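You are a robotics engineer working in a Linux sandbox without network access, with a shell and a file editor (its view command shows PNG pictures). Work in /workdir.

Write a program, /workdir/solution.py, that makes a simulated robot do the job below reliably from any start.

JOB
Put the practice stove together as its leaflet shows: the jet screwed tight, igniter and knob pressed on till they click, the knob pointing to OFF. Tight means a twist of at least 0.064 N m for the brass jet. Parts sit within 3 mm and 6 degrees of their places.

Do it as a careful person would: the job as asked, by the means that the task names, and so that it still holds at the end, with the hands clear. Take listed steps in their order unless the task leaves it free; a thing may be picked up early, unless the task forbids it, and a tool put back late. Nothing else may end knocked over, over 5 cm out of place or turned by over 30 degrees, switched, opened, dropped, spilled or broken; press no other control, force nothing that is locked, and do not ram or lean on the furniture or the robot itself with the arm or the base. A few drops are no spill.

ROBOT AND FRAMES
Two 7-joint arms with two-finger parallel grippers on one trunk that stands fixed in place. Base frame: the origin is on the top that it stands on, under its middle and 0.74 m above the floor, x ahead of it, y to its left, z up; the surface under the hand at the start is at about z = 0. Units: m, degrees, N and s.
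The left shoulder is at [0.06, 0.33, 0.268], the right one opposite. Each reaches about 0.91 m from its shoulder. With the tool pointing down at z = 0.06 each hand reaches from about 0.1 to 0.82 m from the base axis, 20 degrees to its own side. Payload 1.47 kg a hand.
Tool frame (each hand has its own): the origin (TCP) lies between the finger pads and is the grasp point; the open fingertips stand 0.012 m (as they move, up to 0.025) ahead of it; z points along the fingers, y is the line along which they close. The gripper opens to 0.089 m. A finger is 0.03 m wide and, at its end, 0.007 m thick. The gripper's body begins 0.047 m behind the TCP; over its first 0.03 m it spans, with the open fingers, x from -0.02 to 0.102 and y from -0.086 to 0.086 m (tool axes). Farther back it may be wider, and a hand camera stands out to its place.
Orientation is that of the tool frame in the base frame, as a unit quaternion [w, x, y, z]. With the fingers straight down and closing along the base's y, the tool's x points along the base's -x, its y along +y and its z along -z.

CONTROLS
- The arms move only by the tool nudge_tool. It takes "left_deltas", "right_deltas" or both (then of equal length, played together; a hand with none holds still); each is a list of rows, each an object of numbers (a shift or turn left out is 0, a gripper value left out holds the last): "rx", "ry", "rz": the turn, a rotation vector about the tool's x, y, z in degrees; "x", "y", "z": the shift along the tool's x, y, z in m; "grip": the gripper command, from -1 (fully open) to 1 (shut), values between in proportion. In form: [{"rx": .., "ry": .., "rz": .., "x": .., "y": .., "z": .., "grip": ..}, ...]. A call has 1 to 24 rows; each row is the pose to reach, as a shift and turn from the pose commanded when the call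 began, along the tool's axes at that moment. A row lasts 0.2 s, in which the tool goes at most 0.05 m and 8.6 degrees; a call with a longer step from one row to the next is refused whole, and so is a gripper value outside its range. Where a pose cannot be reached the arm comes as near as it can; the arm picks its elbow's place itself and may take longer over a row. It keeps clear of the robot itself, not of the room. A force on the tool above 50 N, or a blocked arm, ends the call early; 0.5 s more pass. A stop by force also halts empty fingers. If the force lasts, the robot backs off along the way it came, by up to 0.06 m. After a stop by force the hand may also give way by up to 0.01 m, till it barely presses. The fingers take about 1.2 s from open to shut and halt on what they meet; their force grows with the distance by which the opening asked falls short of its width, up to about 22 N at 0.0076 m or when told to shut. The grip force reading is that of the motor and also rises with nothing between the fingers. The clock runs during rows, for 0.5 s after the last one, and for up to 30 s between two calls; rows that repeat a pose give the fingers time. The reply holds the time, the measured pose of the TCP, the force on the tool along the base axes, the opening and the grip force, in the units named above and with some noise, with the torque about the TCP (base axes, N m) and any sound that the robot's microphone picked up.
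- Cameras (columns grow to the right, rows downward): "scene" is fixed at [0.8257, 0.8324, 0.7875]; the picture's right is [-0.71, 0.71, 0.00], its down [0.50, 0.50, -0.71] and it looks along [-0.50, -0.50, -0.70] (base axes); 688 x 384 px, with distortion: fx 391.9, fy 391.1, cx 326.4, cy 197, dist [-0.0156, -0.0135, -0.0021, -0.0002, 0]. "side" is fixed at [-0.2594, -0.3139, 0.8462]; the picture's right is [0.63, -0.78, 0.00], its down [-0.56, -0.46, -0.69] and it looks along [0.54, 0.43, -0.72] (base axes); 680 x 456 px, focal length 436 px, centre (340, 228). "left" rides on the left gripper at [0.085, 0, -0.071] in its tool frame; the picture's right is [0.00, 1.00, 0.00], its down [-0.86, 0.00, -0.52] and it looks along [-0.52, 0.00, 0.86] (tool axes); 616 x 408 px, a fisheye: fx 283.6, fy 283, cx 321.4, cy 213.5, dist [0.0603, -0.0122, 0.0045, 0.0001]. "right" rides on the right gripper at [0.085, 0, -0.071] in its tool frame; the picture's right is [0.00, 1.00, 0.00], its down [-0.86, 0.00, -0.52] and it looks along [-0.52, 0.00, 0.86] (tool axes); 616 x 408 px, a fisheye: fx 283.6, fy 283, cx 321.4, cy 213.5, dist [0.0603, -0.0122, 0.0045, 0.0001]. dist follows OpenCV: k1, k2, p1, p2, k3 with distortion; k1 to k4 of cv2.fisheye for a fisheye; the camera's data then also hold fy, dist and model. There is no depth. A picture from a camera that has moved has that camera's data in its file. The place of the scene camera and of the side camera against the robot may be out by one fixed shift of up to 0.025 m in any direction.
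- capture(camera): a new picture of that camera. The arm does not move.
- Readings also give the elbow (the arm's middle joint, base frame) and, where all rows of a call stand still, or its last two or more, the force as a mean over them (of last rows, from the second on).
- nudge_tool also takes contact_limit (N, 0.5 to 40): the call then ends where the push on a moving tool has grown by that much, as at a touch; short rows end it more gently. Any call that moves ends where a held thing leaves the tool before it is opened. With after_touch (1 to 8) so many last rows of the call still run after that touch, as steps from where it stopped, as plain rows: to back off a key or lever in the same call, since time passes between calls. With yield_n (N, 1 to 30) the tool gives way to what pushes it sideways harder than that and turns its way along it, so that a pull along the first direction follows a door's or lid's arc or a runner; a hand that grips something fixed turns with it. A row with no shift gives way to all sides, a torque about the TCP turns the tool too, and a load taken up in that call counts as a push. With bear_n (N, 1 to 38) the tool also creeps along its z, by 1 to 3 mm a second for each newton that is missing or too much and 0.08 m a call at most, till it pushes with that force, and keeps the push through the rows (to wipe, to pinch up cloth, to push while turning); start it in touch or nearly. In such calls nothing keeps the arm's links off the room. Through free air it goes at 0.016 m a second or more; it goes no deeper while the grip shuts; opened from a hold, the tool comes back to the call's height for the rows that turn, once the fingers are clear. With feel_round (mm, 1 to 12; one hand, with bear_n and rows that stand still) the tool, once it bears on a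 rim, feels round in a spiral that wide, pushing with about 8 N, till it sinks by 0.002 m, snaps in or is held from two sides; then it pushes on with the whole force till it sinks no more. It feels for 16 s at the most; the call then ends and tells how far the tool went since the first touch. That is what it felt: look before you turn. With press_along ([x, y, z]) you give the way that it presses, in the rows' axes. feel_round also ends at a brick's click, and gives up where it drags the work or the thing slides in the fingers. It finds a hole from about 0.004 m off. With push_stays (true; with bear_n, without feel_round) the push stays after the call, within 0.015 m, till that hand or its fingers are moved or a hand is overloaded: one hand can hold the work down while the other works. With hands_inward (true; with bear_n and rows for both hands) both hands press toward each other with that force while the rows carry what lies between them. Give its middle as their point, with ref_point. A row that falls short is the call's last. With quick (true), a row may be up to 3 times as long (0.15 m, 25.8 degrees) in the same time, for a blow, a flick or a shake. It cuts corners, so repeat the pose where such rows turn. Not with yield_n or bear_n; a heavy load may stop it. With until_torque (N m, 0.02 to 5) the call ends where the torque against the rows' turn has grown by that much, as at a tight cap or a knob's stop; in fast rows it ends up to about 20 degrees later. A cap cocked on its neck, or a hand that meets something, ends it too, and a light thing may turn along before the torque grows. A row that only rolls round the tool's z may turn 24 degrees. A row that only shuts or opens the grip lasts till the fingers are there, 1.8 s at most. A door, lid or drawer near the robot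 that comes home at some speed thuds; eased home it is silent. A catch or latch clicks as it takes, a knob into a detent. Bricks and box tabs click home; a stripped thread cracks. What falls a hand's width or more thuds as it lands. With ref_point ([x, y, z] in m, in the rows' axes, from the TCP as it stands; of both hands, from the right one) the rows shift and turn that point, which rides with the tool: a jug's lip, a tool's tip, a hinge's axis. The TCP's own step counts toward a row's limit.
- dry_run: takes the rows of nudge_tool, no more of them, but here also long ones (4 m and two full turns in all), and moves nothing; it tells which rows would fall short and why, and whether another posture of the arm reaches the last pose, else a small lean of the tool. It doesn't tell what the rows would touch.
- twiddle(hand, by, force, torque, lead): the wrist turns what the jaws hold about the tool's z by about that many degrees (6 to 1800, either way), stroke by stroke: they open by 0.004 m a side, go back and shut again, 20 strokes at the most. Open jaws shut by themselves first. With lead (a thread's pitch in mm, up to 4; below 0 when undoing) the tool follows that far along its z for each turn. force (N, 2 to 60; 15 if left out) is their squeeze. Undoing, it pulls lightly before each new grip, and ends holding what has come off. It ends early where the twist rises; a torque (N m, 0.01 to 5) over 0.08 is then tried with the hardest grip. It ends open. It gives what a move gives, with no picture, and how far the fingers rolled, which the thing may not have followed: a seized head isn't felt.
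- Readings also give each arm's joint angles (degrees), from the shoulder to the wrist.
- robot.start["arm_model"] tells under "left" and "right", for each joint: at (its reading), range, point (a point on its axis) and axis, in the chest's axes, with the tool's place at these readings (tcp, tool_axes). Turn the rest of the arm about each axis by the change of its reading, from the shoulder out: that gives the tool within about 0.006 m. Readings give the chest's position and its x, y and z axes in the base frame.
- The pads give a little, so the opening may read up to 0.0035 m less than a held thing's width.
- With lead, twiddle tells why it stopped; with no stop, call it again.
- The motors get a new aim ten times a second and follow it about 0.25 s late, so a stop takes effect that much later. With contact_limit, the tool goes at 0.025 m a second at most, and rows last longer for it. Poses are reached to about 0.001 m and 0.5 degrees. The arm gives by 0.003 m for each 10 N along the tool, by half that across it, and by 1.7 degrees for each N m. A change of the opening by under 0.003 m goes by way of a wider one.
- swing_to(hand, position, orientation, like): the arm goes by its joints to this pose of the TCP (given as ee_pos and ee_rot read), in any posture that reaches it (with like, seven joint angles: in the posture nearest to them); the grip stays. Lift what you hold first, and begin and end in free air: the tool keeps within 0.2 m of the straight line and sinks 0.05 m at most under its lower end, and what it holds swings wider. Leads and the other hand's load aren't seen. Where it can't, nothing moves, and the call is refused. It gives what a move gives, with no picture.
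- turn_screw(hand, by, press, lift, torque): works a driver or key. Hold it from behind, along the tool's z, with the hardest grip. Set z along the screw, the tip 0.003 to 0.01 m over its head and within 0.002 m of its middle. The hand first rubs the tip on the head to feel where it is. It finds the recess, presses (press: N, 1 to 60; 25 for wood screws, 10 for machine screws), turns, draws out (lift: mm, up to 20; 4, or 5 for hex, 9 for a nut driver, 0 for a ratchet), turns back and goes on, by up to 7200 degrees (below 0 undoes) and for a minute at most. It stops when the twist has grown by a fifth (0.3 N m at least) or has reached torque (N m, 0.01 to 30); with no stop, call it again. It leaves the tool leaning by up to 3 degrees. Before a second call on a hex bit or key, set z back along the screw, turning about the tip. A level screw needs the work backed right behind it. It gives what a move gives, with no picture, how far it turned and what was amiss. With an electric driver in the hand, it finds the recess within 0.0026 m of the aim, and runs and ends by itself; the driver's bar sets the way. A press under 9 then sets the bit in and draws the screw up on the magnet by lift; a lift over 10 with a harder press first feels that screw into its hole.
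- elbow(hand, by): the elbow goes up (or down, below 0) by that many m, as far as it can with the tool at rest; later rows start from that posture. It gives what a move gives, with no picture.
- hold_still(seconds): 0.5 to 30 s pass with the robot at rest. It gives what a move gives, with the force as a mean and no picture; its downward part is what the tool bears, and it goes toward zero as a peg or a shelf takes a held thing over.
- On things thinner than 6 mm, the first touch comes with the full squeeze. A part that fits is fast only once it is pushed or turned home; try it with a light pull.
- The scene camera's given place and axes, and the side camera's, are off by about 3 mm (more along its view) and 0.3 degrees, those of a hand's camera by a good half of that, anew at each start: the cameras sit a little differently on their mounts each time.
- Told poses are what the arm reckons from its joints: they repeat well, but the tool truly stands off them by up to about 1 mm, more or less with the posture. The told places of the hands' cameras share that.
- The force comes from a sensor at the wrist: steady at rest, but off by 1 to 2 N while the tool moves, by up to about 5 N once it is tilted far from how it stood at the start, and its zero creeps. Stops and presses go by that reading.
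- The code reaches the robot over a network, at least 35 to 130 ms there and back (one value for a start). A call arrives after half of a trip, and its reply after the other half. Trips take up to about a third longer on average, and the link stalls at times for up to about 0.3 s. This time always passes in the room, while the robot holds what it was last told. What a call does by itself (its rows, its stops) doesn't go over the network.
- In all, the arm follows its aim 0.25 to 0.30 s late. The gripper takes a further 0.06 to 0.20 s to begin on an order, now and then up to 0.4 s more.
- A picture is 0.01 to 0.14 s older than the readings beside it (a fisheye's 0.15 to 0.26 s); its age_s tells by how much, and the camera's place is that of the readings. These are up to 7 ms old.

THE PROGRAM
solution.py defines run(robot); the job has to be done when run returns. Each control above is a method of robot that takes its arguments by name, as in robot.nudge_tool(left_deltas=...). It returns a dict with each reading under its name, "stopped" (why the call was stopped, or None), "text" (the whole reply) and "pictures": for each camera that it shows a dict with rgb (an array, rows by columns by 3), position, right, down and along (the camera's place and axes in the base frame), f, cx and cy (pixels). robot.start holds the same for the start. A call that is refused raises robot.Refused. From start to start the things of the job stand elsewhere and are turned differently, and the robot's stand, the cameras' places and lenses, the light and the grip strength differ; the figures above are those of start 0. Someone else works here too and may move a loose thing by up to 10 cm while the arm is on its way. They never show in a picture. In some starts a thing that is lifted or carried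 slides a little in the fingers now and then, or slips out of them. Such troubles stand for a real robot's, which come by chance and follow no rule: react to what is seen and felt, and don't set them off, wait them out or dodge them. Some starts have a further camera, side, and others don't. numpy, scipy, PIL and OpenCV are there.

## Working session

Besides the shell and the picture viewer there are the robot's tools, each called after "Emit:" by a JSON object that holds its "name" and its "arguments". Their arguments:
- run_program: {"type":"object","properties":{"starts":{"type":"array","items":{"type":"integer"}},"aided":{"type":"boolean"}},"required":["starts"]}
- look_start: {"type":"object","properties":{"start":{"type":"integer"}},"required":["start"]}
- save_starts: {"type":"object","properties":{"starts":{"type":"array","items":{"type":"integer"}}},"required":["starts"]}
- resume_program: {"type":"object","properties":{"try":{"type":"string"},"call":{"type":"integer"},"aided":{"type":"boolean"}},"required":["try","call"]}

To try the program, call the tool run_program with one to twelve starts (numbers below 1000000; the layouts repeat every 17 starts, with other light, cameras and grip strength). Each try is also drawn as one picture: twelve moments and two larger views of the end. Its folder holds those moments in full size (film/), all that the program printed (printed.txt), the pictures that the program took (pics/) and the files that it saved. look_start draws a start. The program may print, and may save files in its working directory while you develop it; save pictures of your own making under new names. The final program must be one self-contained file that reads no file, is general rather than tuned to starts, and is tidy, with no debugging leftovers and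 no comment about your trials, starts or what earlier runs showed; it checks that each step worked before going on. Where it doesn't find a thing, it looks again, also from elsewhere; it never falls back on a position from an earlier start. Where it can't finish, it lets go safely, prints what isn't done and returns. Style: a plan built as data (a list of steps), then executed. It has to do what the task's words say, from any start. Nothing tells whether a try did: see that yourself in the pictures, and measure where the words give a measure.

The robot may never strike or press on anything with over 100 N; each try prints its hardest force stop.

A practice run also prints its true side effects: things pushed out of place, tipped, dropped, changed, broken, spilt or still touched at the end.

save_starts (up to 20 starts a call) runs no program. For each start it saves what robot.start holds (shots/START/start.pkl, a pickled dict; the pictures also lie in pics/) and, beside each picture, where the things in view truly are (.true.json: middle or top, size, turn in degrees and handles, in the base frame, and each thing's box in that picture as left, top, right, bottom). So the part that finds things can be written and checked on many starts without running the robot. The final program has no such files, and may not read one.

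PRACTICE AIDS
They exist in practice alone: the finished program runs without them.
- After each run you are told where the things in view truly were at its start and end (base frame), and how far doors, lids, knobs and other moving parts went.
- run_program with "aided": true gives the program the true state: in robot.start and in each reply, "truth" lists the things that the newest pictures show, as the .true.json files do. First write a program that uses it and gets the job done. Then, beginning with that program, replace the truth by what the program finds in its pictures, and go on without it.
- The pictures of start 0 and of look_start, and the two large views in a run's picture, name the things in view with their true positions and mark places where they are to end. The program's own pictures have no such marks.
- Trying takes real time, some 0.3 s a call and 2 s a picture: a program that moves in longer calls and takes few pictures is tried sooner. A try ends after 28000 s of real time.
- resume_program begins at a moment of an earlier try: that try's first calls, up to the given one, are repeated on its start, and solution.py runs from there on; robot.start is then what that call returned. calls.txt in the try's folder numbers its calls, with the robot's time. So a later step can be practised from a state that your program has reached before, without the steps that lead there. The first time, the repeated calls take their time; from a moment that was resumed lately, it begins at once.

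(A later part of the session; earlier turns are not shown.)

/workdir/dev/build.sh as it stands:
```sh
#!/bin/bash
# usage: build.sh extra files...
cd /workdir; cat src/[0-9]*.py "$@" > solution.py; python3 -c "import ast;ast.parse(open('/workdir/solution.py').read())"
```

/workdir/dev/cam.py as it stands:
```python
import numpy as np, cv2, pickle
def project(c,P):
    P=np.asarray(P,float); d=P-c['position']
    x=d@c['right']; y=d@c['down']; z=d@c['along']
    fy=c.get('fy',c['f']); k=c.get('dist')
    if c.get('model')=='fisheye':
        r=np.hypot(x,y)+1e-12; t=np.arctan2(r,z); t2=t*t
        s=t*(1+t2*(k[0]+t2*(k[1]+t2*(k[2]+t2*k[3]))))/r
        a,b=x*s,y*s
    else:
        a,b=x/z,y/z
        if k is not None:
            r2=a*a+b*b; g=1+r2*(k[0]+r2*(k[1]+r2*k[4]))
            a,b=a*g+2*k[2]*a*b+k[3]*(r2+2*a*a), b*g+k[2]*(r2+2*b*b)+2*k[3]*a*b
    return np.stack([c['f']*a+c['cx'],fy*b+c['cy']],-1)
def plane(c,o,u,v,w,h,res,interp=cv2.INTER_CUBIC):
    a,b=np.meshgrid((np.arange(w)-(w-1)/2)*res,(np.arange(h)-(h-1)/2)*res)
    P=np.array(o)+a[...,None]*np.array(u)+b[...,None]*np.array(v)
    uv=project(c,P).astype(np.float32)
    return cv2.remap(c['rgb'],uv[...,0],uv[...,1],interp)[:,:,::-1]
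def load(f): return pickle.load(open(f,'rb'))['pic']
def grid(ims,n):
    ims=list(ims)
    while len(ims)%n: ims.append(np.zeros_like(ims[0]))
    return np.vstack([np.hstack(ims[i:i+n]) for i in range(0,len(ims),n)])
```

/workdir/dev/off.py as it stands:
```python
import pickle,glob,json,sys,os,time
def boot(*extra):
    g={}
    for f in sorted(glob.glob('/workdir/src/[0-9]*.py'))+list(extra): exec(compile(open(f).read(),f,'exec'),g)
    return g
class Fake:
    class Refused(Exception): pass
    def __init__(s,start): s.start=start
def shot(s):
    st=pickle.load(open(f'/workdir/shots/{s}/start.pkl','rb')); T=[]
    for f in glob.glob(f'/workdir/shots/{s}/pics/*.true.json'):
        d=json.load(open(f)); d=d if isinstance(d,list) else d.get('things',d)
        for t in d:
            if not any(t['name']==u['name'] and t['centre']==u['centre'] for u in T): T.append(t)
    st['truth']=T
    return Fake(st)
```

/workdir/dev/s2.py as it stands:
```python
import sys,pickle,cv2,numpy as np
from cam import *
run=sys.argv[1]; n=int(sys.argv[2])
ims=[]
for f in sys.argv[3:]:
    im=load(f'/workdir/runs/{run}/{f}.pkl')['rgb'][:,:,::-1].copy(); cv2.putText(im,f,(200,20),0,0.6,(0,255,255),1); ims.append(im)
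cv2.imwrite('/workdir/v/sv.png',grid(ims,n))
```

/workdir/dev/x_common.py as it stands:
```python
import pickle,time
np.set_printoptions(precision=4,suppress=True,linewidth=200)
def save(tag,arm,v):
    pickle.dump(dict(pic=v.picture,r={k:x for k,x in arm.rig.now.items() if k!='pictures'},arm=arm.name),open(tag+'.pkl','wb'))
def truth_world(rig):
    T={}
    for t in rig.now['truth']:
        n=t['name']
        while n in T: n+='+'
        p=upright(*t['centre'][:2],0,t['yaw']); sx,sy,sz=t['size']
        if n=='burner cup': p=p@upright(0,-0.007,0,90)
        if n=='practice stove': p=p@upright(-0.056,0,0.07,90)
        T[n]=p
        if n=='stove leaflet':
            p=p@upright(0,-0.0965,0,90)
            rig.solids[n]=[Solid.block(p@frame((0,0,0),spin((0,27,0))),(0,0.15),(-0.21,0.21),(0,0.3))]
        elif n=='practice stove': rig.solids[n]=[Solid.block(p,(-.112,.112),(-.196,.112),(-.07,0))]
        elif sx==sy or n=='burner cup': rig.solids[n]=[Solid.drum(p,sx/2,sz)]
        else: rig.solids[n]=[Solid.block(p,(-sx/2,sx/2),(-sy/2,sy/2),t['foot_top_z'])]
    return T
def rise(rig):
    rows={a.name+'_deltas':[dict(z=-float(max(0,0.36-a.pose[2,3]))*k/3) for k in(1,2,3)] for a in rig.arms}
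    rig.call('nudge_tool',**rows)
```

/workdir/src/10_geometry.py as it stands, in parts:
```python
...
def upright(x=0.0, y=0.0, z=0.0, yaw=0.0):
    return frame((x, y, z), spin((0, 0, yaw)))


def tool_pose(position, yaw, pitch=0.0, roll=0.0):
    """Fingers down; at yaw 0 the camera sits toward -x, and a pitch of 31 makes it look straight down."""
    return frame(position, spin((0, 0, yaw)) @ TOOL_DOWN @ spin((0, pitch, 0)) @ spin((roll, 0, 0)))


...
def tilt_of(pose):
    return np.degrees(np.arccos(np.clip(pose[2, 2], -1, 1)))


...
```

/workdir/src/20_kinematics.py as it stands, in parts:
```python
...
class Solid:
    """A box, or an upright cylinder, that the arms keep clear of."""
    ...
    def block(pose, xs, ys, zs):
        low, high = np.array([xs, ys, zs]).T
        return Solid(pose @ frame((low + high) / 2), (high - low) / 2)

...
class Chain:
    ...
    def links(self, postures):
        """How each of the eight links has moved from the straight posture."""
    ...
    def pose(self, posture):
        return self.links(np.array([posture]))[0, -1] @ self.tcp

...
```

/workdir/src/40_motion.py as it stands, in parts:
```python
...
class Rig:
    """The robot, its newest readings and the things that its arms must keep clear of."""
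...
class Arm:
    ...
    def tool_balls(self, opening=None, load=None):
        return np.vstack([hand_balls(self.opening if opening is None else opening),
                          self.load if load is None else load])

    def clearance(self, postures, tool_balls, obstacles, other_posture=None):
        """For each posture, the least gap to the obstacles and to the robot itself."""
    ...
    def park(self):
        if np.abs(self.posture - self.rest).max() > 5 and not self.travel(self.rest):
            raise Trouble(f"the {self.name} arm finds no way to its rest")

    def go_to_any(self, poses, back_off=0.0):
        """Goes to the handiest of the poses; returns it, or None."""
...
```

```bash
cd /workdir; echo == 16;  cut -c1-220 runs/012_start16/log.txt | grep -v F0; for s in 5 6 9; do echo == $s; grep -v 'F0\|bear\|near' runs/012_start$s/log.txt | cut -c1-200; done; cd dev; python3 s2.py 012_start16 3 flame_{touch,done} cover_{near,touch,done} crown_{near,touch,done} prong0_{near,touch,done} prong3_touch knob_{near,touch,done}
```

```text
== 16
igniter right cost 1.49 clock 1.2
   opening 0.0129
   truth near [53.  1. 20.] -59.0 1 aim [53.  0. 20.]
    touch part at [52.9 -0.5 -0.1] F [-0.3 -1.  -1. ] T [ 0.03  0.01 -0.01] open 0.0129 | stopped in row 10 (right hand): the force on the tool changed by as mu | ['heard: snap']
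    bear4 part at [52.9 -0.6 -0.1] F [-1.3 -4.5  3.4] T [-0.07  0.07 -0.01] open 0.0129 |  | []
    bear7 part at [52.9 -0.6 -0.1] F [-2.8 -6.2  7.5] T [-0.1   0.1  -0.02] open 0.0129 |  | []
    bear10 part at [52.9 -0.6 -0.1] F [-3.8 -7.3  9.7] T [-0.12  0.1  -0.03] open 0.0129 |  | []
    bear14 part at [53.  -0.5 -0.2] F [-5.4 -8.8 13.6] T [-0.17  0.07 -0.01] open 0.0129 |  | []
    bear20 part at [53.5  0.3 -1.5] F [ -6.9 -10.2  19.1] T [-0.21  0.08 -0.01] open 0.0129 |  | []
   truth done [53. -0.  0.] -54.0 0 [0.07, 0.104]
jet left cost 0.66 clock 51.7
   opening 0.0141
   truth near [-1.  2. 14.] 0.0 1 aim [ 0.  0. 14.]
    touch part at [-0.1  0.2  8.3] F [0.1 0.3 0.9] T [-0.02  0.02 -0.01] open 0.0141 | stopped in row 4 (left hand): the force on the tool changed by as much | []
    bear4 part at [ 0.4 -0.4  7.9] F [ 0.4 -0.5  2.4] T [-0.01  0.01 -0.01] open 0.0141 |  | []
    twiddle part at [-0.3 -0.5  2.7] F [-0.1  0.2 -0.1] T [-0.03 -0.02 -0.01] open 0.0226 |  | ['fingers rolled: 720.0', 'strokes: 6']
    {'name': 'brass jet', 'centre': [0.32, 0.03, 0.08], 'size': [0.014, 0.016, 0.016], 'yaw': -1.0, 'tilt': 0, 'foot_top_z': [0.072, 0.088]}
    twiddle part at [-0.2 -0.6  0.8] F [-0.1  0.1  0.1] T [ 0.   -0.02 -0.01] open 0.0226 | the twist at the wrist rose to the torque asked for | ['fingers rolled: 479.0', 'strokes: 5']
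    {'name': 'brass jet', 'centre': [0.32, 0.03, 0.078], 'size': [0.014, 0.016, 0.016], 'yaw': -169.0, 'tilt': 0, 'foot_top_z': [0.07, 0.086]}
   truth done [ 0. -0.  0.] -169.0 0 [0.07, 0.086]
drip left cost 0.00 clock 185.3
   opening 0.0022
   truth near [ 4. -0. 36.] -32.0 1 aim [ 0.  0. 40.]
    touch part at [0.8 0.1 0.2] F [ 0.4 -0.6  0.5] T [ 0.01  0.01 -0.05] open 0.0022 | stopped in row 18 (left hand): the force on the tool changed by as muc | []
    bear6 part at [ 0.8 -0.3  0.1] F [0.3 0.2 3.9] T [ 0.03  0.11 -0.05] open 0.0022 |  | []
   truth done [ 0. -0.  0.] -32.0 0 [0.07, 0.084]
cup right cost 0.00 clock 231.0
   opening 0.0281
   truth near [ 0.0011 -0.8778 44.    ] -91.0 1 aim [ 0.  0. 45.]
    touch part at [-0.8 -0.5  0. ] F [ 0.2  0.  -1.8] T [0.01 0.04 0.01] open 0.0281 | stopped in row 20 (right hand): the force on the tool changed by as mu | []
    bear6 part at [ 0.7  1.1 -0.3] F [-1.5 -0.6  5.2] T [0.03 0.1  0.07] open 0.0281 |  | []
   truth done [1.0011 1.1222 0.    ] -91.0 0 [0.07, 0.106]
flame left cost 1.48 clock 279.6
   opening 0.0192
   truth near [-1. -0. 50.] -59.0 0 aim [ 0.  0. 50.]
    touch part at [ 0.5  0.4 19.6] F [ 0.2 -0.7 -1.9] T [0.04 0.02 0.  ] open 0.0192 | stopped in row 14 (left hand): the force on the tool changed by as muc | []
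    bear6 part at [ 0.9  0.  19.6] F [-0.3 -0.1  3.5] T [ 0.12 -0.04  0.01] open 0.0192 |  | []
   truth done [ 2. -1. 18.] -59.0 0 [0.088, 0.106]
cover right cost 0.00 clock 326.9
   opening 0.0285
   truth near [ 0.  3. 55.] -179.0 0 aim [ 0.  0. 55.]
    touch part at [-0.4  1.2 35.7] F [ 0.5 -0.4  0.1] T [0.04 0.08 0.02] open 0.0285 | stopped in row 10 (right hand): the force on the tool changed by as mu | []
    bear6 part at [-0.1  1.3 35.6] F [1.  0.4 3.4] T [-0.09  0.15  0.03] open 0.0285 |  | []
   truth done [-1.  1. 29.] -179.0 5 [0.099, 0.121]
crown left cost 0.11 clock 375.6
   opening 0.04
   truth near [ 0.  1. 55.] 120.0 0 aim [ 0.  0. 55.]
    touch part at [-0.5  1.  35.4] F [ 0.3 -0.1 -0.3] T [-0.06 -0.08 -0.01] open 0.04 | stopped in row 10 (left hand): the force on the tool changed by as muc | []
    bear6 part at [ 0.4 -0.1 32.8] F [-0.5  1.2  5.6] T [-0.07  0.12 -0.05] open 0.04 |  | []
   truth done [ 0.  1. 29.] 120.0 0 [0.099, 0.121]
cap left cost 0.55 clock 422.6
   opening 0.0
   truth near [-281. -240.  -70.] -151.0 0 aim [ 0.  0. 70.]
    touch part at [ 0.1  0.  46.9] F [-0.3 -0.1  0.7] T [ 0.   -0.05 -0.01] open 0.0 | stopped in row 10 (left hand): the force on the tool changed by as muc | []
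    bear6 part at [ 0.4 -0.4 46.8] F [-0.6  0.8  5.5] T [ 0.01 -0.02  0.  ] open 0.0 |  | []
   truth done [-281. -240.  -70.] -151.0 0 [0.0, 0.013]
prong0 right cost 1.14 clock 464.3
   opening 0.01
   truth near [79.2132 78.2132 36.    ] 45.0 1 aim [79.196 79.196 35.   ]
    touch part at [79.2 78.5 -1.9] F [-0.2 -0.4 -0.1] T [-0.02  0.09  0.02] open 0.01 | stopped in row 16 (right hand): the force on the tool changed by as mu | []
    bear6 part at [79.1 78.5 -2. ] F [-1.9 -2.5  5.5] T [-0.16  0.19  0.  ] open 0.01 |  | []
   truth done [78.2132 78.2132 -4.    ] 45.0 3 [0.066, 0.145]
prong1 right cost 0.14 clock 508.5
   opening 0.01
   truth near [-79.2132  78.2132  35.    ] 135.0 1 aim [-79.196  79.196  35.   ]
    touch part at [-79.7  78.7  20.5] F [ 0.2  0.3 -1.4] T [0.03 0.   0.02] open 0.01 | stopped in row 8 (right hand): the force on the tool changed by as muc | []
    bear6 part at [-79.1  79.    7.7] F [ 0.7  0.7 -1.8] T [ 0.06 -0.01  0.01] open 0.01 |  | []
   truth done [-77.2132  78.2132  -4.    ] 135.0 3 [0.066, 0.145]
prong2 right cost 0.13 clock 551.2
   opening 0.01
   truth near [-80.2132 -80.2132  36.    ] -135.0 1 aim [-79.196 -79.196  35.   ]
    touch part at [-79.1 -79.1  20.4] F [ 0.4  0.5 -1.5] T [0.02 0.   0.01] open 0.01 | stopped in row 9 (right hand): the force on the tool changed by as muc | []
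    bear6 part at [-78.5 -77.9  12.5] F [ 2.   2.  -0.6] T [ 0.14 -0.13  0.01] open 0.01 |  | []
   truth done [-78.2132 -78.2132  -4.    ] -135.0 3 [0.066, 0.145]
prong3 right cost 0.00 clock 587.3
   opening 0.01
   truth near [ 80.2132 -80.2132  33.    ] -45.0 2 aim [ 79.196 -79.196  35.   ]
    touch part at [ 79.3 -79.6  22.5] F [ 0.2  0.2 -1.6] T [-0.01  0.04  0.02] open 0.01 | stopped in row 7 (right hand): the force on the tool changed by as muc | []
    bear6 part at [ 80.2 -78.9  22.3] F [-0.8 -0.2  4.4] T [-0.1   0.02  0.01] open 0.01 |  | []
   truth done [ 72.2132 -72.2132 -14.    ] -45.0 28 [0.056, 0.16]
knob left cost 0.00 clock 624.9
   opening 0.0129
   truth near [   1. -149.   20.] -90.0 0 aim [   0. -150.   20.]
    touch part at [  -0.9 -150.7    1.4] F [-0.5 -2.8 -1.4] T [0.01 0.   0.01] open 0.0129 | stopped in row 10 (left hand): the force on the tool changed by as muc | ['heard: snap']
    bear4 part at [  -0.8 -150.8    1.4] F [-2.7 -0.1  3.9] T [0.03 0.05 0.  ] open 0.0129 |  | []
    bear7 part at [  -0.8 -150.8    1.3] F [-2.9  1.   5.9] T [0.02 0.1  0.01] open 0.0129 |  | []
    bear10 part at [  -0.8 -150.8    1.3] F [-4.2  2.8  9.7] T [0.09 0.13 0.02] open 0.0129 |  | []
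    bear14 part at [  -0.9 -150.7    1.3] F [-5.3  4.6 13.5] T [0.16 0.14 0.02] open 0.0129 |  | []
    bear20 part at [  -0.8 -150.8    1.3] F [-7.1  7.2 19. ] T [0.3  0.1  0.03] open 0.0129 |  | []
   truth done [   0. -150.    2.] -90.0 0 [0.072, 0.099]
== 5
igniter right cost 1.04 clock 1.2
   opening 0.0127
    touch part at [52.8  0.3  0.4] F [-0.2 -0.7 -1.1] T [-0.01  0.04  0.02] open 0.0127 | stopped in row 10 (right hand): the force on the tool changed by as mu | ['heard: snap']
   truth done [53.  0.  0.] -62.0 0 [0.07, 0.104]
jet right cost 0.31 clock 54.9
   opening 0.014
    touch part at [-0.3  0.5  7.5] F [ 0.1  0.  -0.2] T [0.01 0.02 0.  ] open 0.014 | stopped in row 5 (right hand): the force on the tool changed by as muc | []
    twiddle part at [ 0.3  0.1 -0.3] F [0.1 0.3 0. ] T [-0.04  0.02 -0.01] open 0.0224 |  | ['fingers rolled: 720.0', 'strokes: 5']
    {'name': 'brass jet', 'centre': [0.32, 0.13, 0.079], 'size': [0.014, 0.016, 0.016], 'yaw': 150.0, 'tilt': 0, 'foot_top_z': [0.071, 0.087]}
    twiddle part at [ 0.2  0.3 -2.4] F [0.1 0.  0.3] T [-0.01  0.01  0.  ] open 0.0224 | the twist at the wrist rose to the torque asked for | ['fingers rolled: 337.0', 'strokes: 5']
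    {'name': 'brass jet', 'centre': [0.32, 0.13, 0.078], 'size': [0.014, 0.016, 0.016], 'yaw': 152.0, 'tilt': 0, 'foot_top_z': [0.07, 0.086]}
   truth done [0. 0. 0.] 152.0 0 [0.07, 0.086]
drip left cost 0.00 clock 178.2
   opening 0.0027
    touch part at [ 0.4 -0.9  5. ] F [-0.4  0.1  0.8] T [0.04 0.   0.02] open 0.0027 | stopped in row 17 (left hand): the force on the tool changed by as muc | []
   truth done [ 1.  0. -1.] -149.0 2 [0.069, 0.091]
cup left cost 0.00 clock 224.4
   opening 0.0275
    touch part at [-0.4  0.8  6.3] F [ 0.3 -0.2 -2.2] T [0.04 0.01 0.01] open 0.0275 | stopped in row 17 (left hand): the force on the tool changed by as muc | []
   truth done [0. 0. 0.] -90.0 0 [0.07, 0.106]
flame left cost 0.23 clock 263.6
   opening 0.0
trouble the left arm does not reach its aim
== 6
igniter left cost 0.74 clock 1.2
   opening 0.0128
    touch part at [53.2 -0.7 -0.1] F [ 0.2 -1.   0.1] T [0.04 0.   0.  ] open 0.0128 | stopped in row 10 (left hand): the force on the tool changed by as muc | ['heard: snap']
   truth done [53. -1.  0.] -148.0 0 [0.07, 0.104]
trouble jet no plan
== 9
igniter right cost 0.58 clock 1.2
   opening 0.0128
    touch part at [52.9  0.5  9.4] F [-0.6 -0.7  0. ] T [-0.03  0.01  0.  ] open 0.0128 | stopped in row 7 (right hand): the force on the tool changed by as muc | []
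   truth done [53.  0.  0.] 31.0 0 [0.07, 0.104]
jet left cost 2.17 clock 44.3
   opening 0.0139
trouble no way 2
```

View /workdir/v/sv.png

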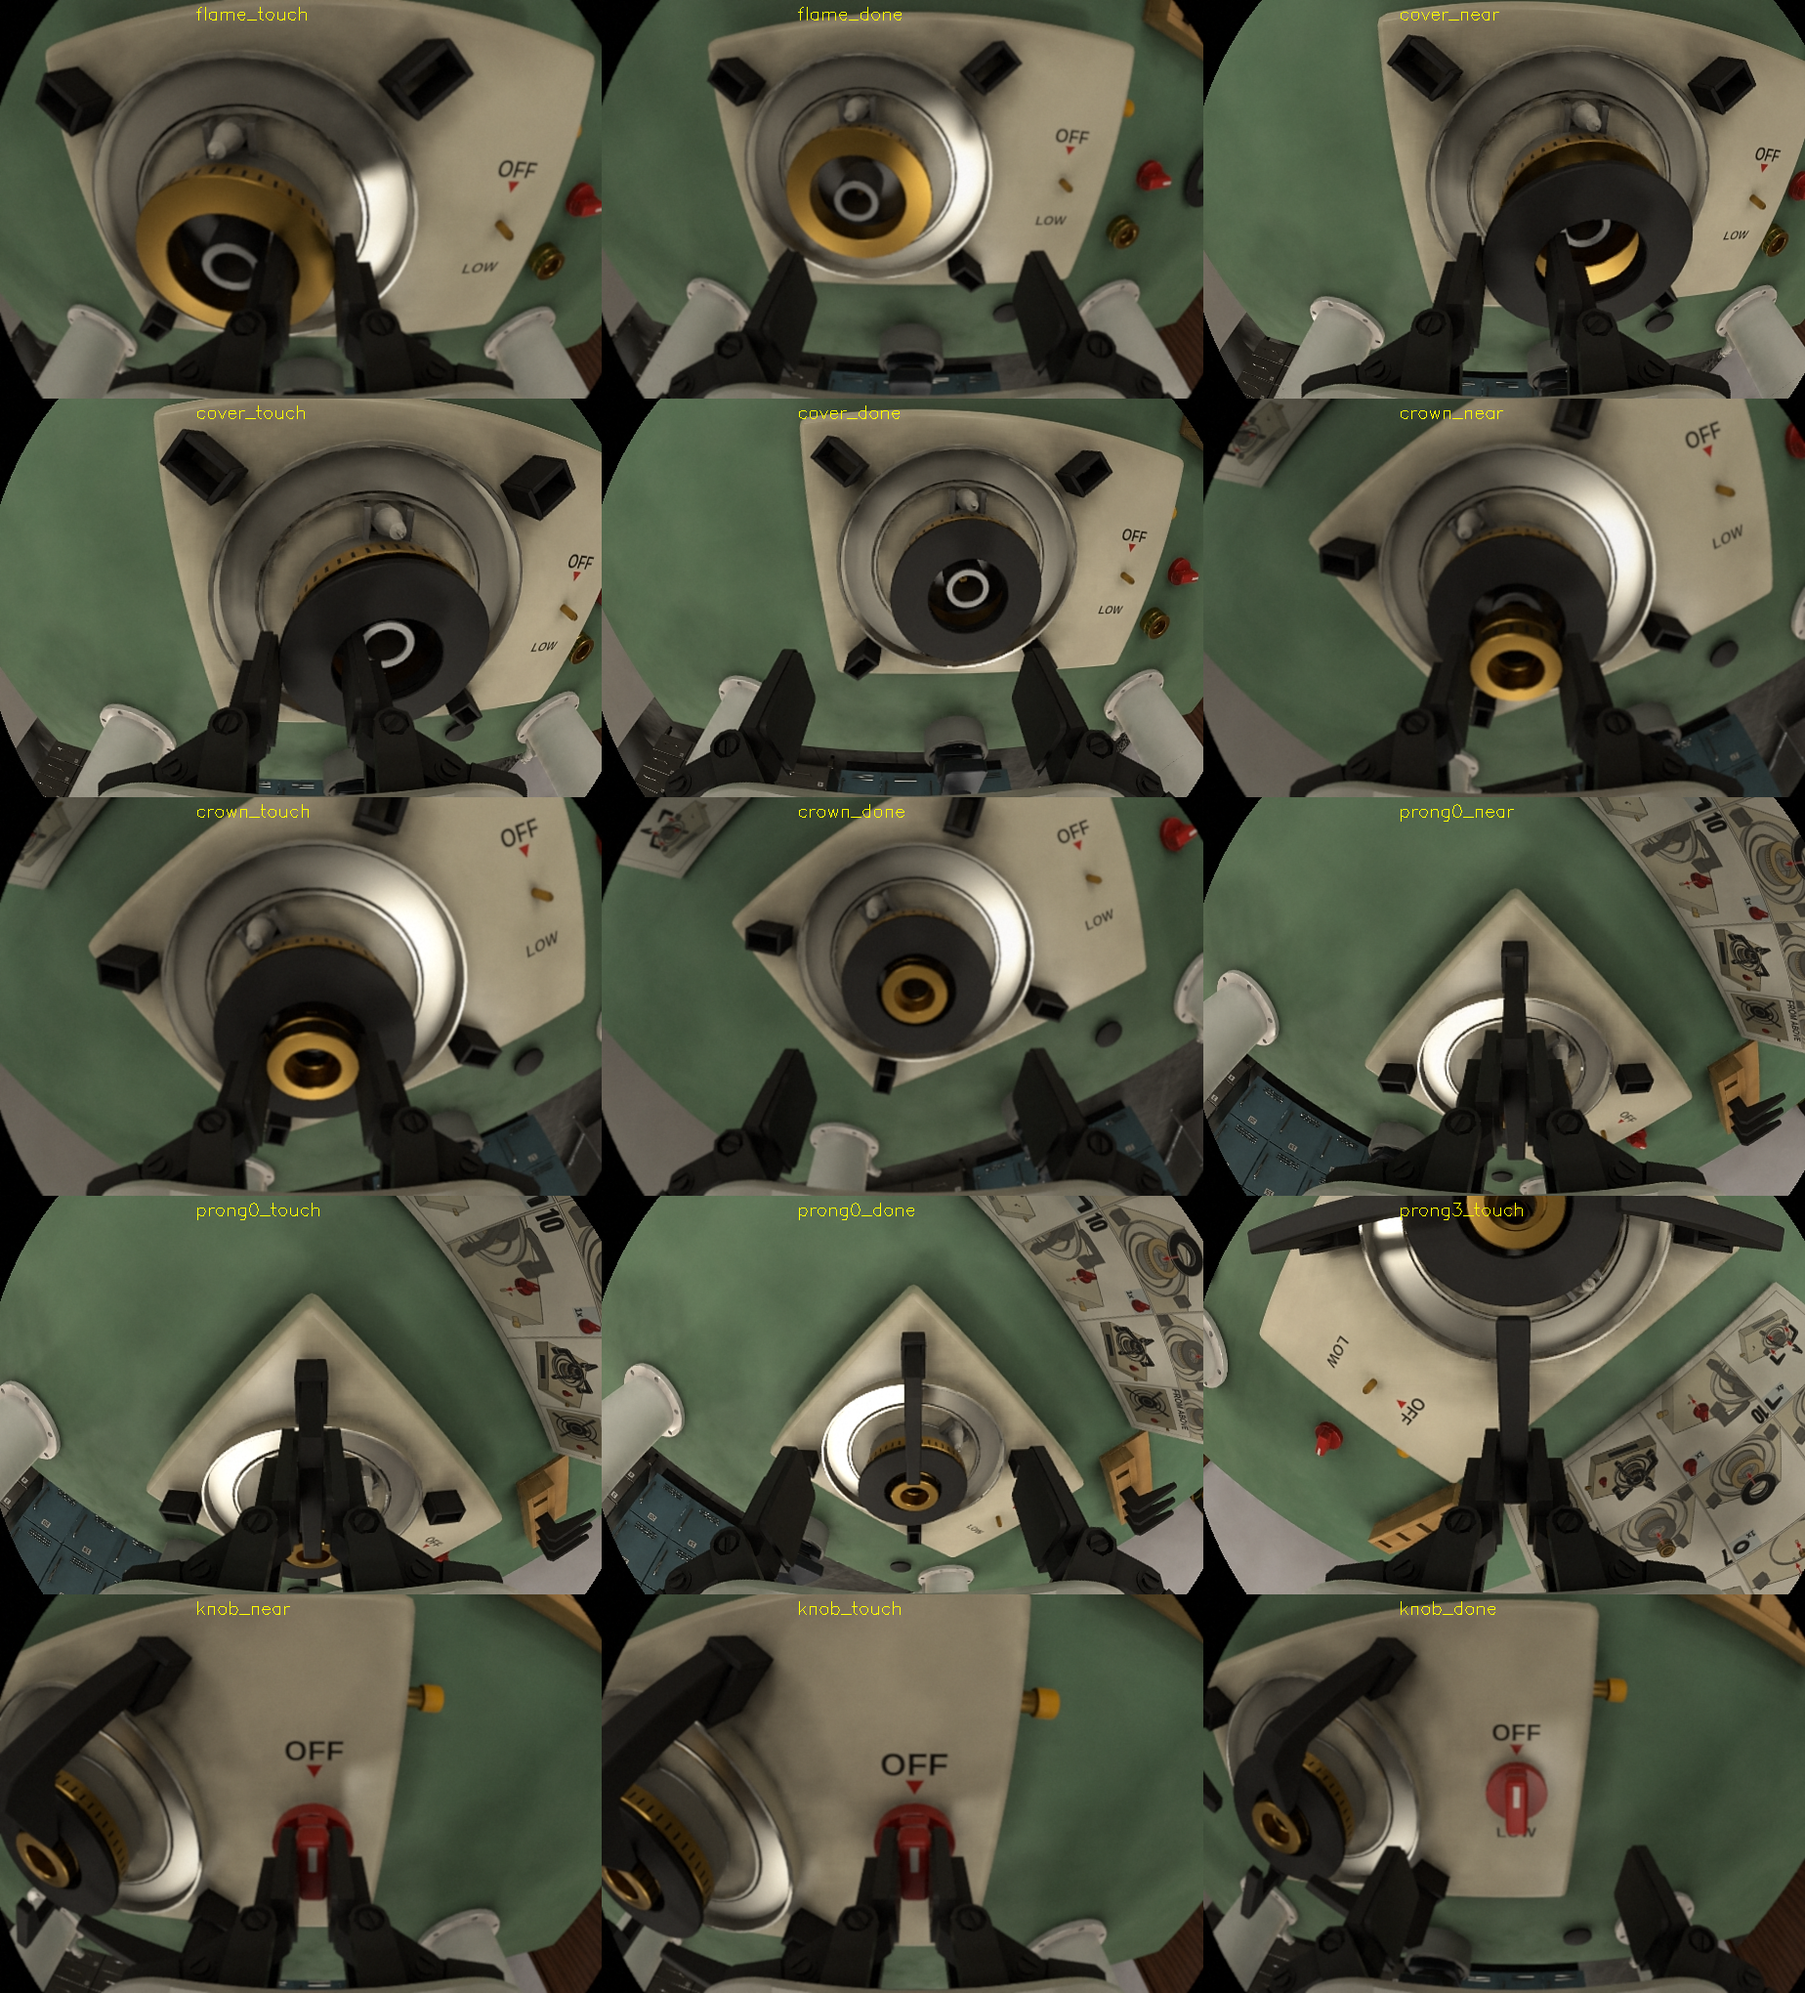

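```bash
cd /workdir; tail -22 runs/012_start9/calls.txt | cut -c1-330; cd dev; python3 - <<'E'
from cam import *
import pickle
ims=[]
for r,f in [(5,'flame_pre'),(5,'flame_down'),(16,'cap_pre'),(16,'cap_down')]:
    d=pickle.load(open(f'/workdir/runs/012_start{r}/{f}.pkl','rb')); ims.append(cv2.resize(d['pic']['rgb'][:,:,::-1],None,fx=.7,fy=.7))
    print(f,d['r']['clock'],[(t['name'],t['centre']) for t in d['r']['truth'] if 'flame ring' in t['name'] or 'cap' in t['name']])
cv2.imwrite('../v/sv.png',grid(ims,4))
E
```

```text
39 46.4 s nudge_tool
40 48.5 s swing_to
41 50.5 s swing_to
42 52.5 s swing_to
43 54.0 s swing_to
44 55.6 s swing_to
45 57.1 s swing_to
46 58.6 s swing_to
47 60.1 s swing_to
48 61.2 s hold_still
49 61.2 s capture
50 62.5 s nudge_tool
51 63.5 s nudge_tool
52 64.3 s nudge_tool
53 65.1 s nudge_tool
54 66.2 s hold_still
55 66.2 s capture
56 67.7 s nudge_tool
57 70.1 s nudge_tool
58 71.2 s hold_still
59 71.2 s capture
60 73.3 s swing_to
flame_pre 271.2 [('brass flame ring', [0.143, 0.517, 0.009]), ('flame ring cover', [0.196, -0.2, 0.006]), ('crown cap', [0.376, -0.454, 0.007])]
flame_down 276.1 [('brass flame ring', [0.048, 0.522, 0.009]), ('flame ring cover', [0.196, -0.2, 0.006]), ('crown cap', [0.376, -0.454, 0.007])]
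cap_pre 430.8 [('brass flame ring', [0.321, 0.03, 0.097]), ('flame ring cover', [0.319, 0.03, 0.11]), ('crown cap', [0.079, -0.14, 0.007])]
cap_down 436.2 [('brass flame ring', [0.321, 0.03, 0.097]), ('flame ring cover', [0.319, 0.03, 0.11]), ('crown cap', [0.039, -0.21, 0.007])]
```

View /workdir/v/sv.png

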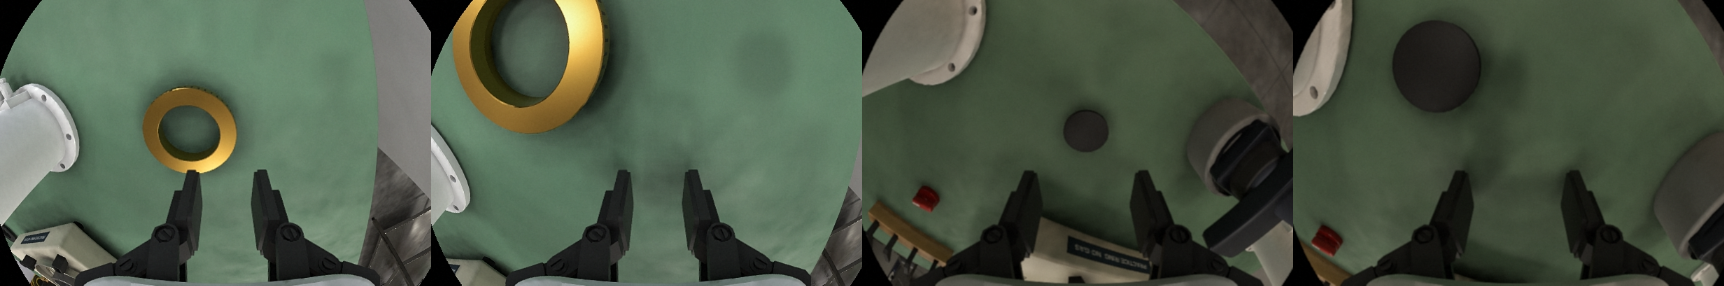

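```bash
cd /workdir; cat > dev/x_t.py <<'E'
def run(robot):
    rig=Rig(robot); L,R=rig.arms
    print(L.posture, L.pose[:3,3], R.posture)
    old=rig.call
    def call(c,**a):
        try:
            r=old(c,**a); print(c,np.round(a.get('like',0)),'->',L.posture,L.opening,r['stopped']); return r
        except robot.Refused as e:
            print('REFUSED',np.round(a['like']),np.round(a['position'],3),e); raise
    rig.call=call
    S=upright(.32,.13,.07); rig.solids['s']=[Solid.block(S,(-.112,.112),(-.196,.112),(-.07,0))]
    print(L.go_to_any([tool_pose((.32,.13,.15),y) for y in range(0,360,30)]))
    L.park()
E
dev/build.sh dev/x_common.py dev/x_t.py
```

```text
(no output)
```

Emit:
{"name": "resume_program", "arguments": {"try": "012_start9", "call": 59, "aided": true}}

```text
start 9: the program crashed; ended at 74 s after 12 calls; force stops 0; side effects: ring jet is still touched; picture: runs/013_start9/film.png
truly, at the start (base frame, m): drip ring middle [0.464, 0.519, 0.007], turned -164.0 degrees; burner cup middle [0.276, 0.36, 0.018], turned -14.0 degrees; brass flame ring middle [0.165, 0.484, 0.009], turned 2.0 degrees; flame ring cover middle [0.076, -0.134, 0.006], turned 0.0 degrees; brass crown middle [0.379, -0.17, 0.011], turned -141.0 degrees; crown cap middle [0.302, -0.283, 0.007], turned 114.0 degrees; pan prong middle [0.523, -0.172, 0.044], turned 176.0 degrees; pan prong middle [0.52, -0.222, 0.044], turned 176.0 degrees; pan prong middle [0.517, -0.272, 0.044], turned 176.0 degrees; pan prong middle [0.513, -0.322, 0.044], turned 176.0 degrees; brass jet middle [0.133, 0.198, 0.008], turned -57.0 degrees; spark igniter middle [0.308, 0.273, 0.017], turned 143.0 degrees; stove knob middle [0.175, -0.18, 0.014], turned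 9.0 degrees; prong holder middle [0.512, -0.246, 0.018], turned -94.0 degrees; practice stove middle [0.32, 0.074, 0.047], turned -90.0 degrees; stove leaflet middle [0.614, 0.107, 0.133], turned -86.0 degrees
truly, at the end (base frame, m): drip ring middle [0.464, 0.519, 0.007], turned -164.0 degrees; burner cup middle [0.276, 0.36, 0.018], turned -14.0 degrees; brass flame ring middle [0.165, 0.484, 0.009], turned 2.0 degrees; flame ring cover middle [0.076, -0.134, 0.006], turned 0.0 degrees; brass crown middle [0.379, -0.17, 0.011], turned -141.0 degrees; crown cap middle [0.302, -0.283, 0.007], turned 114.0 degrees; pan prong middle [0.523, -0.172, 0.044], turned 176.0 degrees; pan prong middle [0.52, -0.222, 0.044], turned 176.0 degrees; pan prong middle [0.517, -0.272, 0.044], turned 176.0 degrees; pan prong middle [0.513, -0.322, 0.044], turned 176.0 degrees; brass jet middle [0.288, -0.004, 0.218], turned -118.0 degrees; stove knob middle [0.175, -0.18, 0.014], turned 9.0 degrees; practice stove middle [0.32, 0.074, 0.047], turned -90.0 degrees; stove leaflet middle [0.614, 0.107, 0.133], turned -86.0 degrees; prong holder middle [0.512, -0.246, 0.018], turned -94.0 degrees
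[145.3 -55.9 -53.6 167.  132.3 -63.8 -13.3] [0.1333 0.1987 0.1083] [-33.9 -34.9  -0.9 135.   -0.5  79.9 -89.4]
swing_to [109. -44. -36. 162.  88. -26. -46.] -> [104.3 -42.3 -32.  161.9  90.  -21.9 -47. ] 0.0139 None
REFUSED [ 73. -33. -18. 157.  44.  12. -79.] [ 0.303 -0.031  0.273] it found no way there; nothing moved
REFUSED [ 71. -32. -16. 157.  45.  14. -65.] [ 0.302 -0.028  0.263] it found no way there; nothing moved
REFUSED [ 71. -32. -16. 157.  45.  14. -50.] [ 0.302 -0.028  0.263] it found no way there; nothing moved
REFUSED [ 71. -32. -16. 157.  45.  14.  25.] [ 0.302 -0.028  0.263] it found no way there; nothing moved
REFUSED [ 71. -32. -16. 157.  45.  14. -35.] [ 0.302 -0.028  0.263] it found no way there; nothing moved
REFUSED [ 71. -32. -16. 157.  45.  14. -80.] [ 0.302 -0.028  0.263] it found no way there; nothing moved
REFUSED [ 71. -32. -16. 157.  45.  14. -80.] [ 0.302 -0.028  0.263] it found no way there; nothing moved
REFUSED [ 71. -32. -16. 157.  45.  14. -65.] [ 0.302 -0.028  0.263] it found no way there; nothing moved
REFUSED [ 71. -32. -16. 157.  45.  14. -65.] [ 0.302 -0.028  0.263] it found no way there; nothing moved
REFUSED [ 71. -32. -16. 157.  45.  14. -50.] [ 0.302 -0.028  0.263] it found no way there; nothing moved
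None
REFUSED [ 69. -40. -24. 155.  68.   4. -58.] [0.393 0.041 0.331] it found no way there; nothing moved
Traceback (most recent call last):
  File "solution.py", line 510, in run
    L.park()
    ~~~~~~^^
  File "solution.py", line 424, in park
    raise Trouble(f"the {self.name} arm finds no way to its rest")
<run_path>.Trouble: the left arm finds no way to its rest
```

```bash
cd /workdir; cat > dev/x_t.py <<'E'
def run(robot):
    rig=Rig(robot); L,R=rig.arms
    def sw(q):
        q=np.array(q,float); p=L.chain.pose(q); s=L.posture
        Z=(L.chain.links(np.linspace(s,q,20))[:,-1]@L.chain.tcp)
        info=f'{q} pos {p[:3,3].round(3)} tilt {180-tilt_of(p):.0f} minz {Z[:,2,3].min():.3f} (from {Z[0,2,3]:.3f}) maxtilt {max(180-tilt_of(z) for z in Z):.0f}'
        try:
            r=rig.call('swing_to',hand='left',position=p[:3,3].tolist(),orientation=np.roll(Rotation.from_matrix(p[:3,:3]).as_quat(),1).tolist(),like=q.tolist())
            print('ok',info,'->',L.posture,r['stopped'],round(r['clock'],1)); return True
        except robot.Refused as e: print('NO',info,e); return False
    A=[100,-55,0,140,170,-85,-13]
    sw([120,-60,-20,150,160,-80,-13]); sw(A)
    sw([60,-35,0,135,175,-80,0])
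    sw([60,-35,0,135,0,80,-90]) and sw([60,-35,0,135,175,-80,0])
    sw([60,-35,0,135,90,-60,0]); sw([60,-35,0,135,0,-60,0]); sw([60,-35,0,135,0,-20,0]); sw([60,-35,0,135,0,0,0]); sw([60,-35,0,135,0,20,0]); sw([60,-35,0,135,0,80,0])
    sw([60,0,0,150,0,30,0]); sw([60,0,0,150,90,10,0]); sw([60,0,0,150,170,-30,0]); sw([60,0,0,150,0,30,0]);
    sw([73,-33,-18,157,44,12,-79]); sw([104,-42,-32,162,90,-22,-47]); sw([73,-33,-18,157,44,12,-79]); sw([40,-25,0,150,0,50,-110])
E
dev/build.sh dev/x_common.py dev/x_t.py
```

```text
(no output)
```

Emit:
{"name": "resume_program", "arguments": {"try": "012_start9", "call": 59, "aided": true}}

```text
start 9: the program ran to its end; ended at 99 s after 18 calls; force stops 2, the hardest at 52 N; side effects: ring jet is still touched; picture: runs/014_start9/film.png
truly, at the start (base frame, m): drip ring middle [0.464, 0.519, 0.007], turned -164.0 degrees; burner cup middle [0.276, 0.36, 0.018], turned -14.0 degrees; brass flame ring middle [0.165, 0.484, 0.009], turned 2.0 degrees; flame ring cover middle [0.076, -0.134, 0.006], turned 0.0 degrees; brass crown middle [0.379, -0.17, 0.011], turned -141.0 degrees; crown cap middle [0.302, -0.283, 0.007], turned 114.0 degrees; pan prong middle [0.523, -0.172, 0.044], turned 176.0 degrees; pan prong middle [0.52, -0.222, 0.044], turned 176.0 degrees; pan prong middle [0.517, -0.272, 0.044], turned 176.0 degrees; pan prong middle [0.513, -0.322, 0.044], turned 176.0 degrees; brass jet middle [0.133, 0.198, 0.008], turned -57.0 degrees; spark igniter middle [0.308, 0.273, 0.017], turned 143.0 degrees; stove knob middle [0.175, -0.18, 0.014], turned 9.0 degrees; prong holder middle [0.512, -0.246, 0.018], turned -94.0 degrees; practice stove middle [0.32, 0.074, 0.047],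 turned -90.0 degrees; stove leaflet middle [0.614, 0.107, 0.133], turned -86.0 degrees
truly, at the end (base frame, m): drip ring middle [0.464, 0.519, 0.007], turned -164.0 degrees; burner cup middle [0.276, 0.36, 0.018], turned -14.0 degrees; brass flame ring middle [0.165, 0.484, 0.009], turned 2.0 degrees; flame ring cover middle [0.076, -0.134, 0.006], turned 0.0 degrees; brass crown middle [0.379, -0.17, 0.011], turned -141.0 degrees; crown cap middle [0.302, -0.283, 0.007], turned 114.0 degrees; pan prong middle [0.523, -0.172, 0.044], turned 176.0 degrees; pan prong middle [0.52, -0.222, 0.044], turned 176.0 degrees; pan prong middle [0.517, -0.272, 0.044], turned 176.0 degrees; pan prong middle [0.513, -0.322, 0.044], turned 176.0 degrees; brass jet middle [0.326, 0.107, 0.166], turned 120.0 degrees; stove knob middle [0.175, -0.18, 0.014], turned 9.0 degrees; practice stove middle [0.32, 0.074, 0.047], turned -90.0 degrees; stove leaflet middle [0.614, 0.107, 0.133], turned -86.0 degrees; prong holder middle [0.512, -0.246, 0.018], turned -94.0 degrees
309 (from 0.309) maxtilt 85 -> [ 56.7 -35.1   2.1 135.   91.  -58.2   0.1] None 78.0
ok [ 60. -35.   0. 135.   0. -60.   0.] pos [0.223 0.047 0.793] tilt 140 minz 0.545 (from 0.545) maxtilt 140 -> [ 59.2 -35.1   0.4 134.9  -0.2 -59.7   0.7] None 80.6
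ok [ 60. -35.   0. 135.   0. -20.   0.] pos [ 0.288 -0.065  0.673] tilt 100 minz 0.673 (from 0.794) maxtilt 140 -> [ 59.2 -35.    0.  135.1  -2.1 -20.2   1.9] None 82.2
ok [ 60. -35.   0. 135.   0.   0.   0.] pos [ 0.301 -0.087  0.587] tilt 80 minz 0.587 (from 0.672) maxtilt 100 -> [ 60.6 -35.1  -0.8 135.   -2.3   0.1   1.8] None 83.4
ok [ 60. -35.   0. 135.   0.  20.   0.] pos [ 0.299 -0.084  0.497] tilt 60 minz 0.497 (from 0.587) maxtilt 80 -> [ 59.4 -35.    0.5 135.    0.5  19.9  -0.5] None 84.6
ok [ 60. -35.   0. 135.   0.  80.   0.] pos [0.211 0.069 0.308] tilt 0 minz 0.308 (from 0.498) maxtilt 60 -> [ 57.9 -34.9   1.5 135.    1.1  80.1  -1.1] None 86.6
ok [ 60.   0.   0. 150.   0.  30.   0.] pos [0.243 0.012 0.056] tilt 0 minz 0.056 (from 0.307) maxtilt 0 -> [ 55.8  -5.    4.1 146.8   0.6  38.7  -0.7] stopped (left hand): the force on the tool passed its limit at 50 N (the readings are from after the stop); the commanded pose is now the measured one 88.3
ok [ 60.   0.   0. 150.  90.  10.   0.] pos [ 0.297 -0.017  0.081] tilt 31 minz 0.081 (from 0.096) maxtilt 31 -> [ 54.9  -1.9   6.1 149.5  88.5  10.5   1.8] None 90.9
NO [ 60.   0.   0. 150. 170. -30.   0.] pos [0.197 0.158 0.058] tilt 5 minz 0.057 (from 0.099) maxtilt 34 it found no way there; nothing moved
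ok [ 60.   0.   0. 150.   0.  30.   0.] pos [0.243 0.012 0.056] tilt 0 minz 0.056 (from 0.099) maxtilt 34 -> [ 53.6  -0.3   6.2 142.3   9.   35.    8.4] stopped (left hand): the force on the tool passed its limit at 52 N (the readings are from after the stop); the commanded pose is now the measured one 93.3
ok [ 73. -33. -18. 157.  44.  12. -79.] pos [ 0.306 -0.029  0.272] tilt 49 minz 0.097 (from 0.097) maxtilt 49 -> [ 73.2 -33.  -18.3 156.9  43.6  12.2 -78.6] None 95.9
NO [104. -42. -32. 162.  90. -22. -47.] pos [0.284 0.012 0.229] tilt 51 minz 0.229 (from 0.272) maxtilt 57 it found no way there; nothing moved
ok [ 73. -33. -18. 157.  44.  12. -79.] pos [ 0.306 -0.029  0.272] tilt 49 minz 0.272 (from 0.272) maxtilt 49 -> [ 73.1 -32.9 -18.3 156.9  43.6  12.2 -78.6] None 96.8
ok [  40.  -25.    0.  150.    0.   50. -110.] pos [0.325 0.108 0.183] tilt 5 minz 0.183 (from 0.272) maxtilt 49 -> [  40.2  -25.2   -0.3  150.3    0.    49.8 -110.1] None 98.7
```

```bash
cd /workdir; head -8 runs/014_start9/printed.txt; cd dev; cat > t5.py <<'E'
from off import *
os.chdir('/tmp')
globals().update(boot('/workdir/dev/x_common.py'))
rig=Rig(shot(9)); L,R=rig.arms
for a,b in [([104,-42,-32,162,90,-22,-47],[73,-33,-18,157,44,12,-79]),([104,-42,-32,162,90,-22,-47],[69,-40,-24,155,68,4,-58]),([55,-2,6,149.5,88.5,10.5,2],[60,0,0,150,170,-30,0]),([145.3,-55.9,-53.6,167,132.3,-63.8,-13.3],[104,-42,-32,162,90,-22,-47])]:
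    q=np.linspace(a,b,8); P=(L.chain.links(q)[:,-1]@L.chain.tcp)[:,:3,3]
    print(P[:,2].round(3),L.clearance(q,L.tool_balls(0.014),[],R.rest).round(3))
E
python3 t5.py
```

```text
ok [120. -60. -20. 150. 160. -80. -13.] pos [0.118 0.22  0.267] tilt 9 minz 0.108 (from 0.108) maxtilt 9 -> [116.7 -59.  -19.4 149.8 161.2 -79.  -16. ] None 72.7
ok [100. -55.   0. 140. 170. -85. -13.] pos [0.087 0.231 0.334] tilt 14 minz 0.267 (from 0.267) maxtilt 14 -> [ 98.1 -54.9   0.5 139.9 170.6 -84.9 -14.6] None 73.9
ok [ 60. -35.   0. 135. 175. -80.   0.] pos [0.154 0.211 0.309] tilt 5 minz 0.309 (from 0.334) maxtilt 14 -> [ 59.7 -35.1   0.2 135.  175.2 -80.   -0.1] None 75.5
NO [ 60. -35.   0. 135.   0.  80. -90.] pos [0.211 0.069 0.308] tilt 0 minz 0.308 (from 0.309) maxtilt 80 it found no way there; nothing moved
ok [ 60. -35.   0. 135.  90. -60.   0.] pos [0.419 0.211 0.545] tilt 85 minz 0.309 (from 0.309) maxtilt 85 -> [ 56.7 -35.1   2.1 135.   91.  -58.2   0.1] None 78.0
ok [ 60. -35.   0. 135.   0. -60.   0.] pos [0.223 0.047 0.793] tilt 140 minz 0.545 (from 0.545) maxtilt 140 -> [ 59.2 -35.1   0.4 134.9  -0.2 -59.7   0.7] None 80.6
ok [ 60. -35.   0. 135.   0. -20.   0.] pos [ 0.288 -0.065  0.673] tilt 100 minz 0.673 (from 0.794) maxtilt 140 -> [ 59.2 -35.    0.  135.1  -2.1 -20.2   1.9] None 82.2
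ok [ 60. -35.   0. 135.   0.   0.   0.] pos [ 0.301 -0.087  0.587] tilt 80 minz 0.587 (from 0.672) maxtilt 100 -> [ 60.6 -35.1  -0.8 135.   -2.3   0.1   1.8] None 83.4
[0.229 0.247 0.263 0.274 0.281 0.283 0.28  0.272] [0.064 0.068 0.072 0.076 0.081 0.086 0.092 0.098]
[0.229 0.245 0.261 0.277 0.292 0.306 0.318 0.329] [0.064 0.069 0.073 0.076 0.08  0.084 0.088 0.092]
[0.099 0.095 0.088 0.079 0.069 0.062 0.057 0.058] [0.097 0.094 0.089 0.082 0.074 0.067 0.064 0.052]
[0.108 0.113 0.124 0.141 0.162 0.185 0.208 0.229] [0.034 0.058 0.057 0.057 0.057 0.058 0.061 0.064]
```

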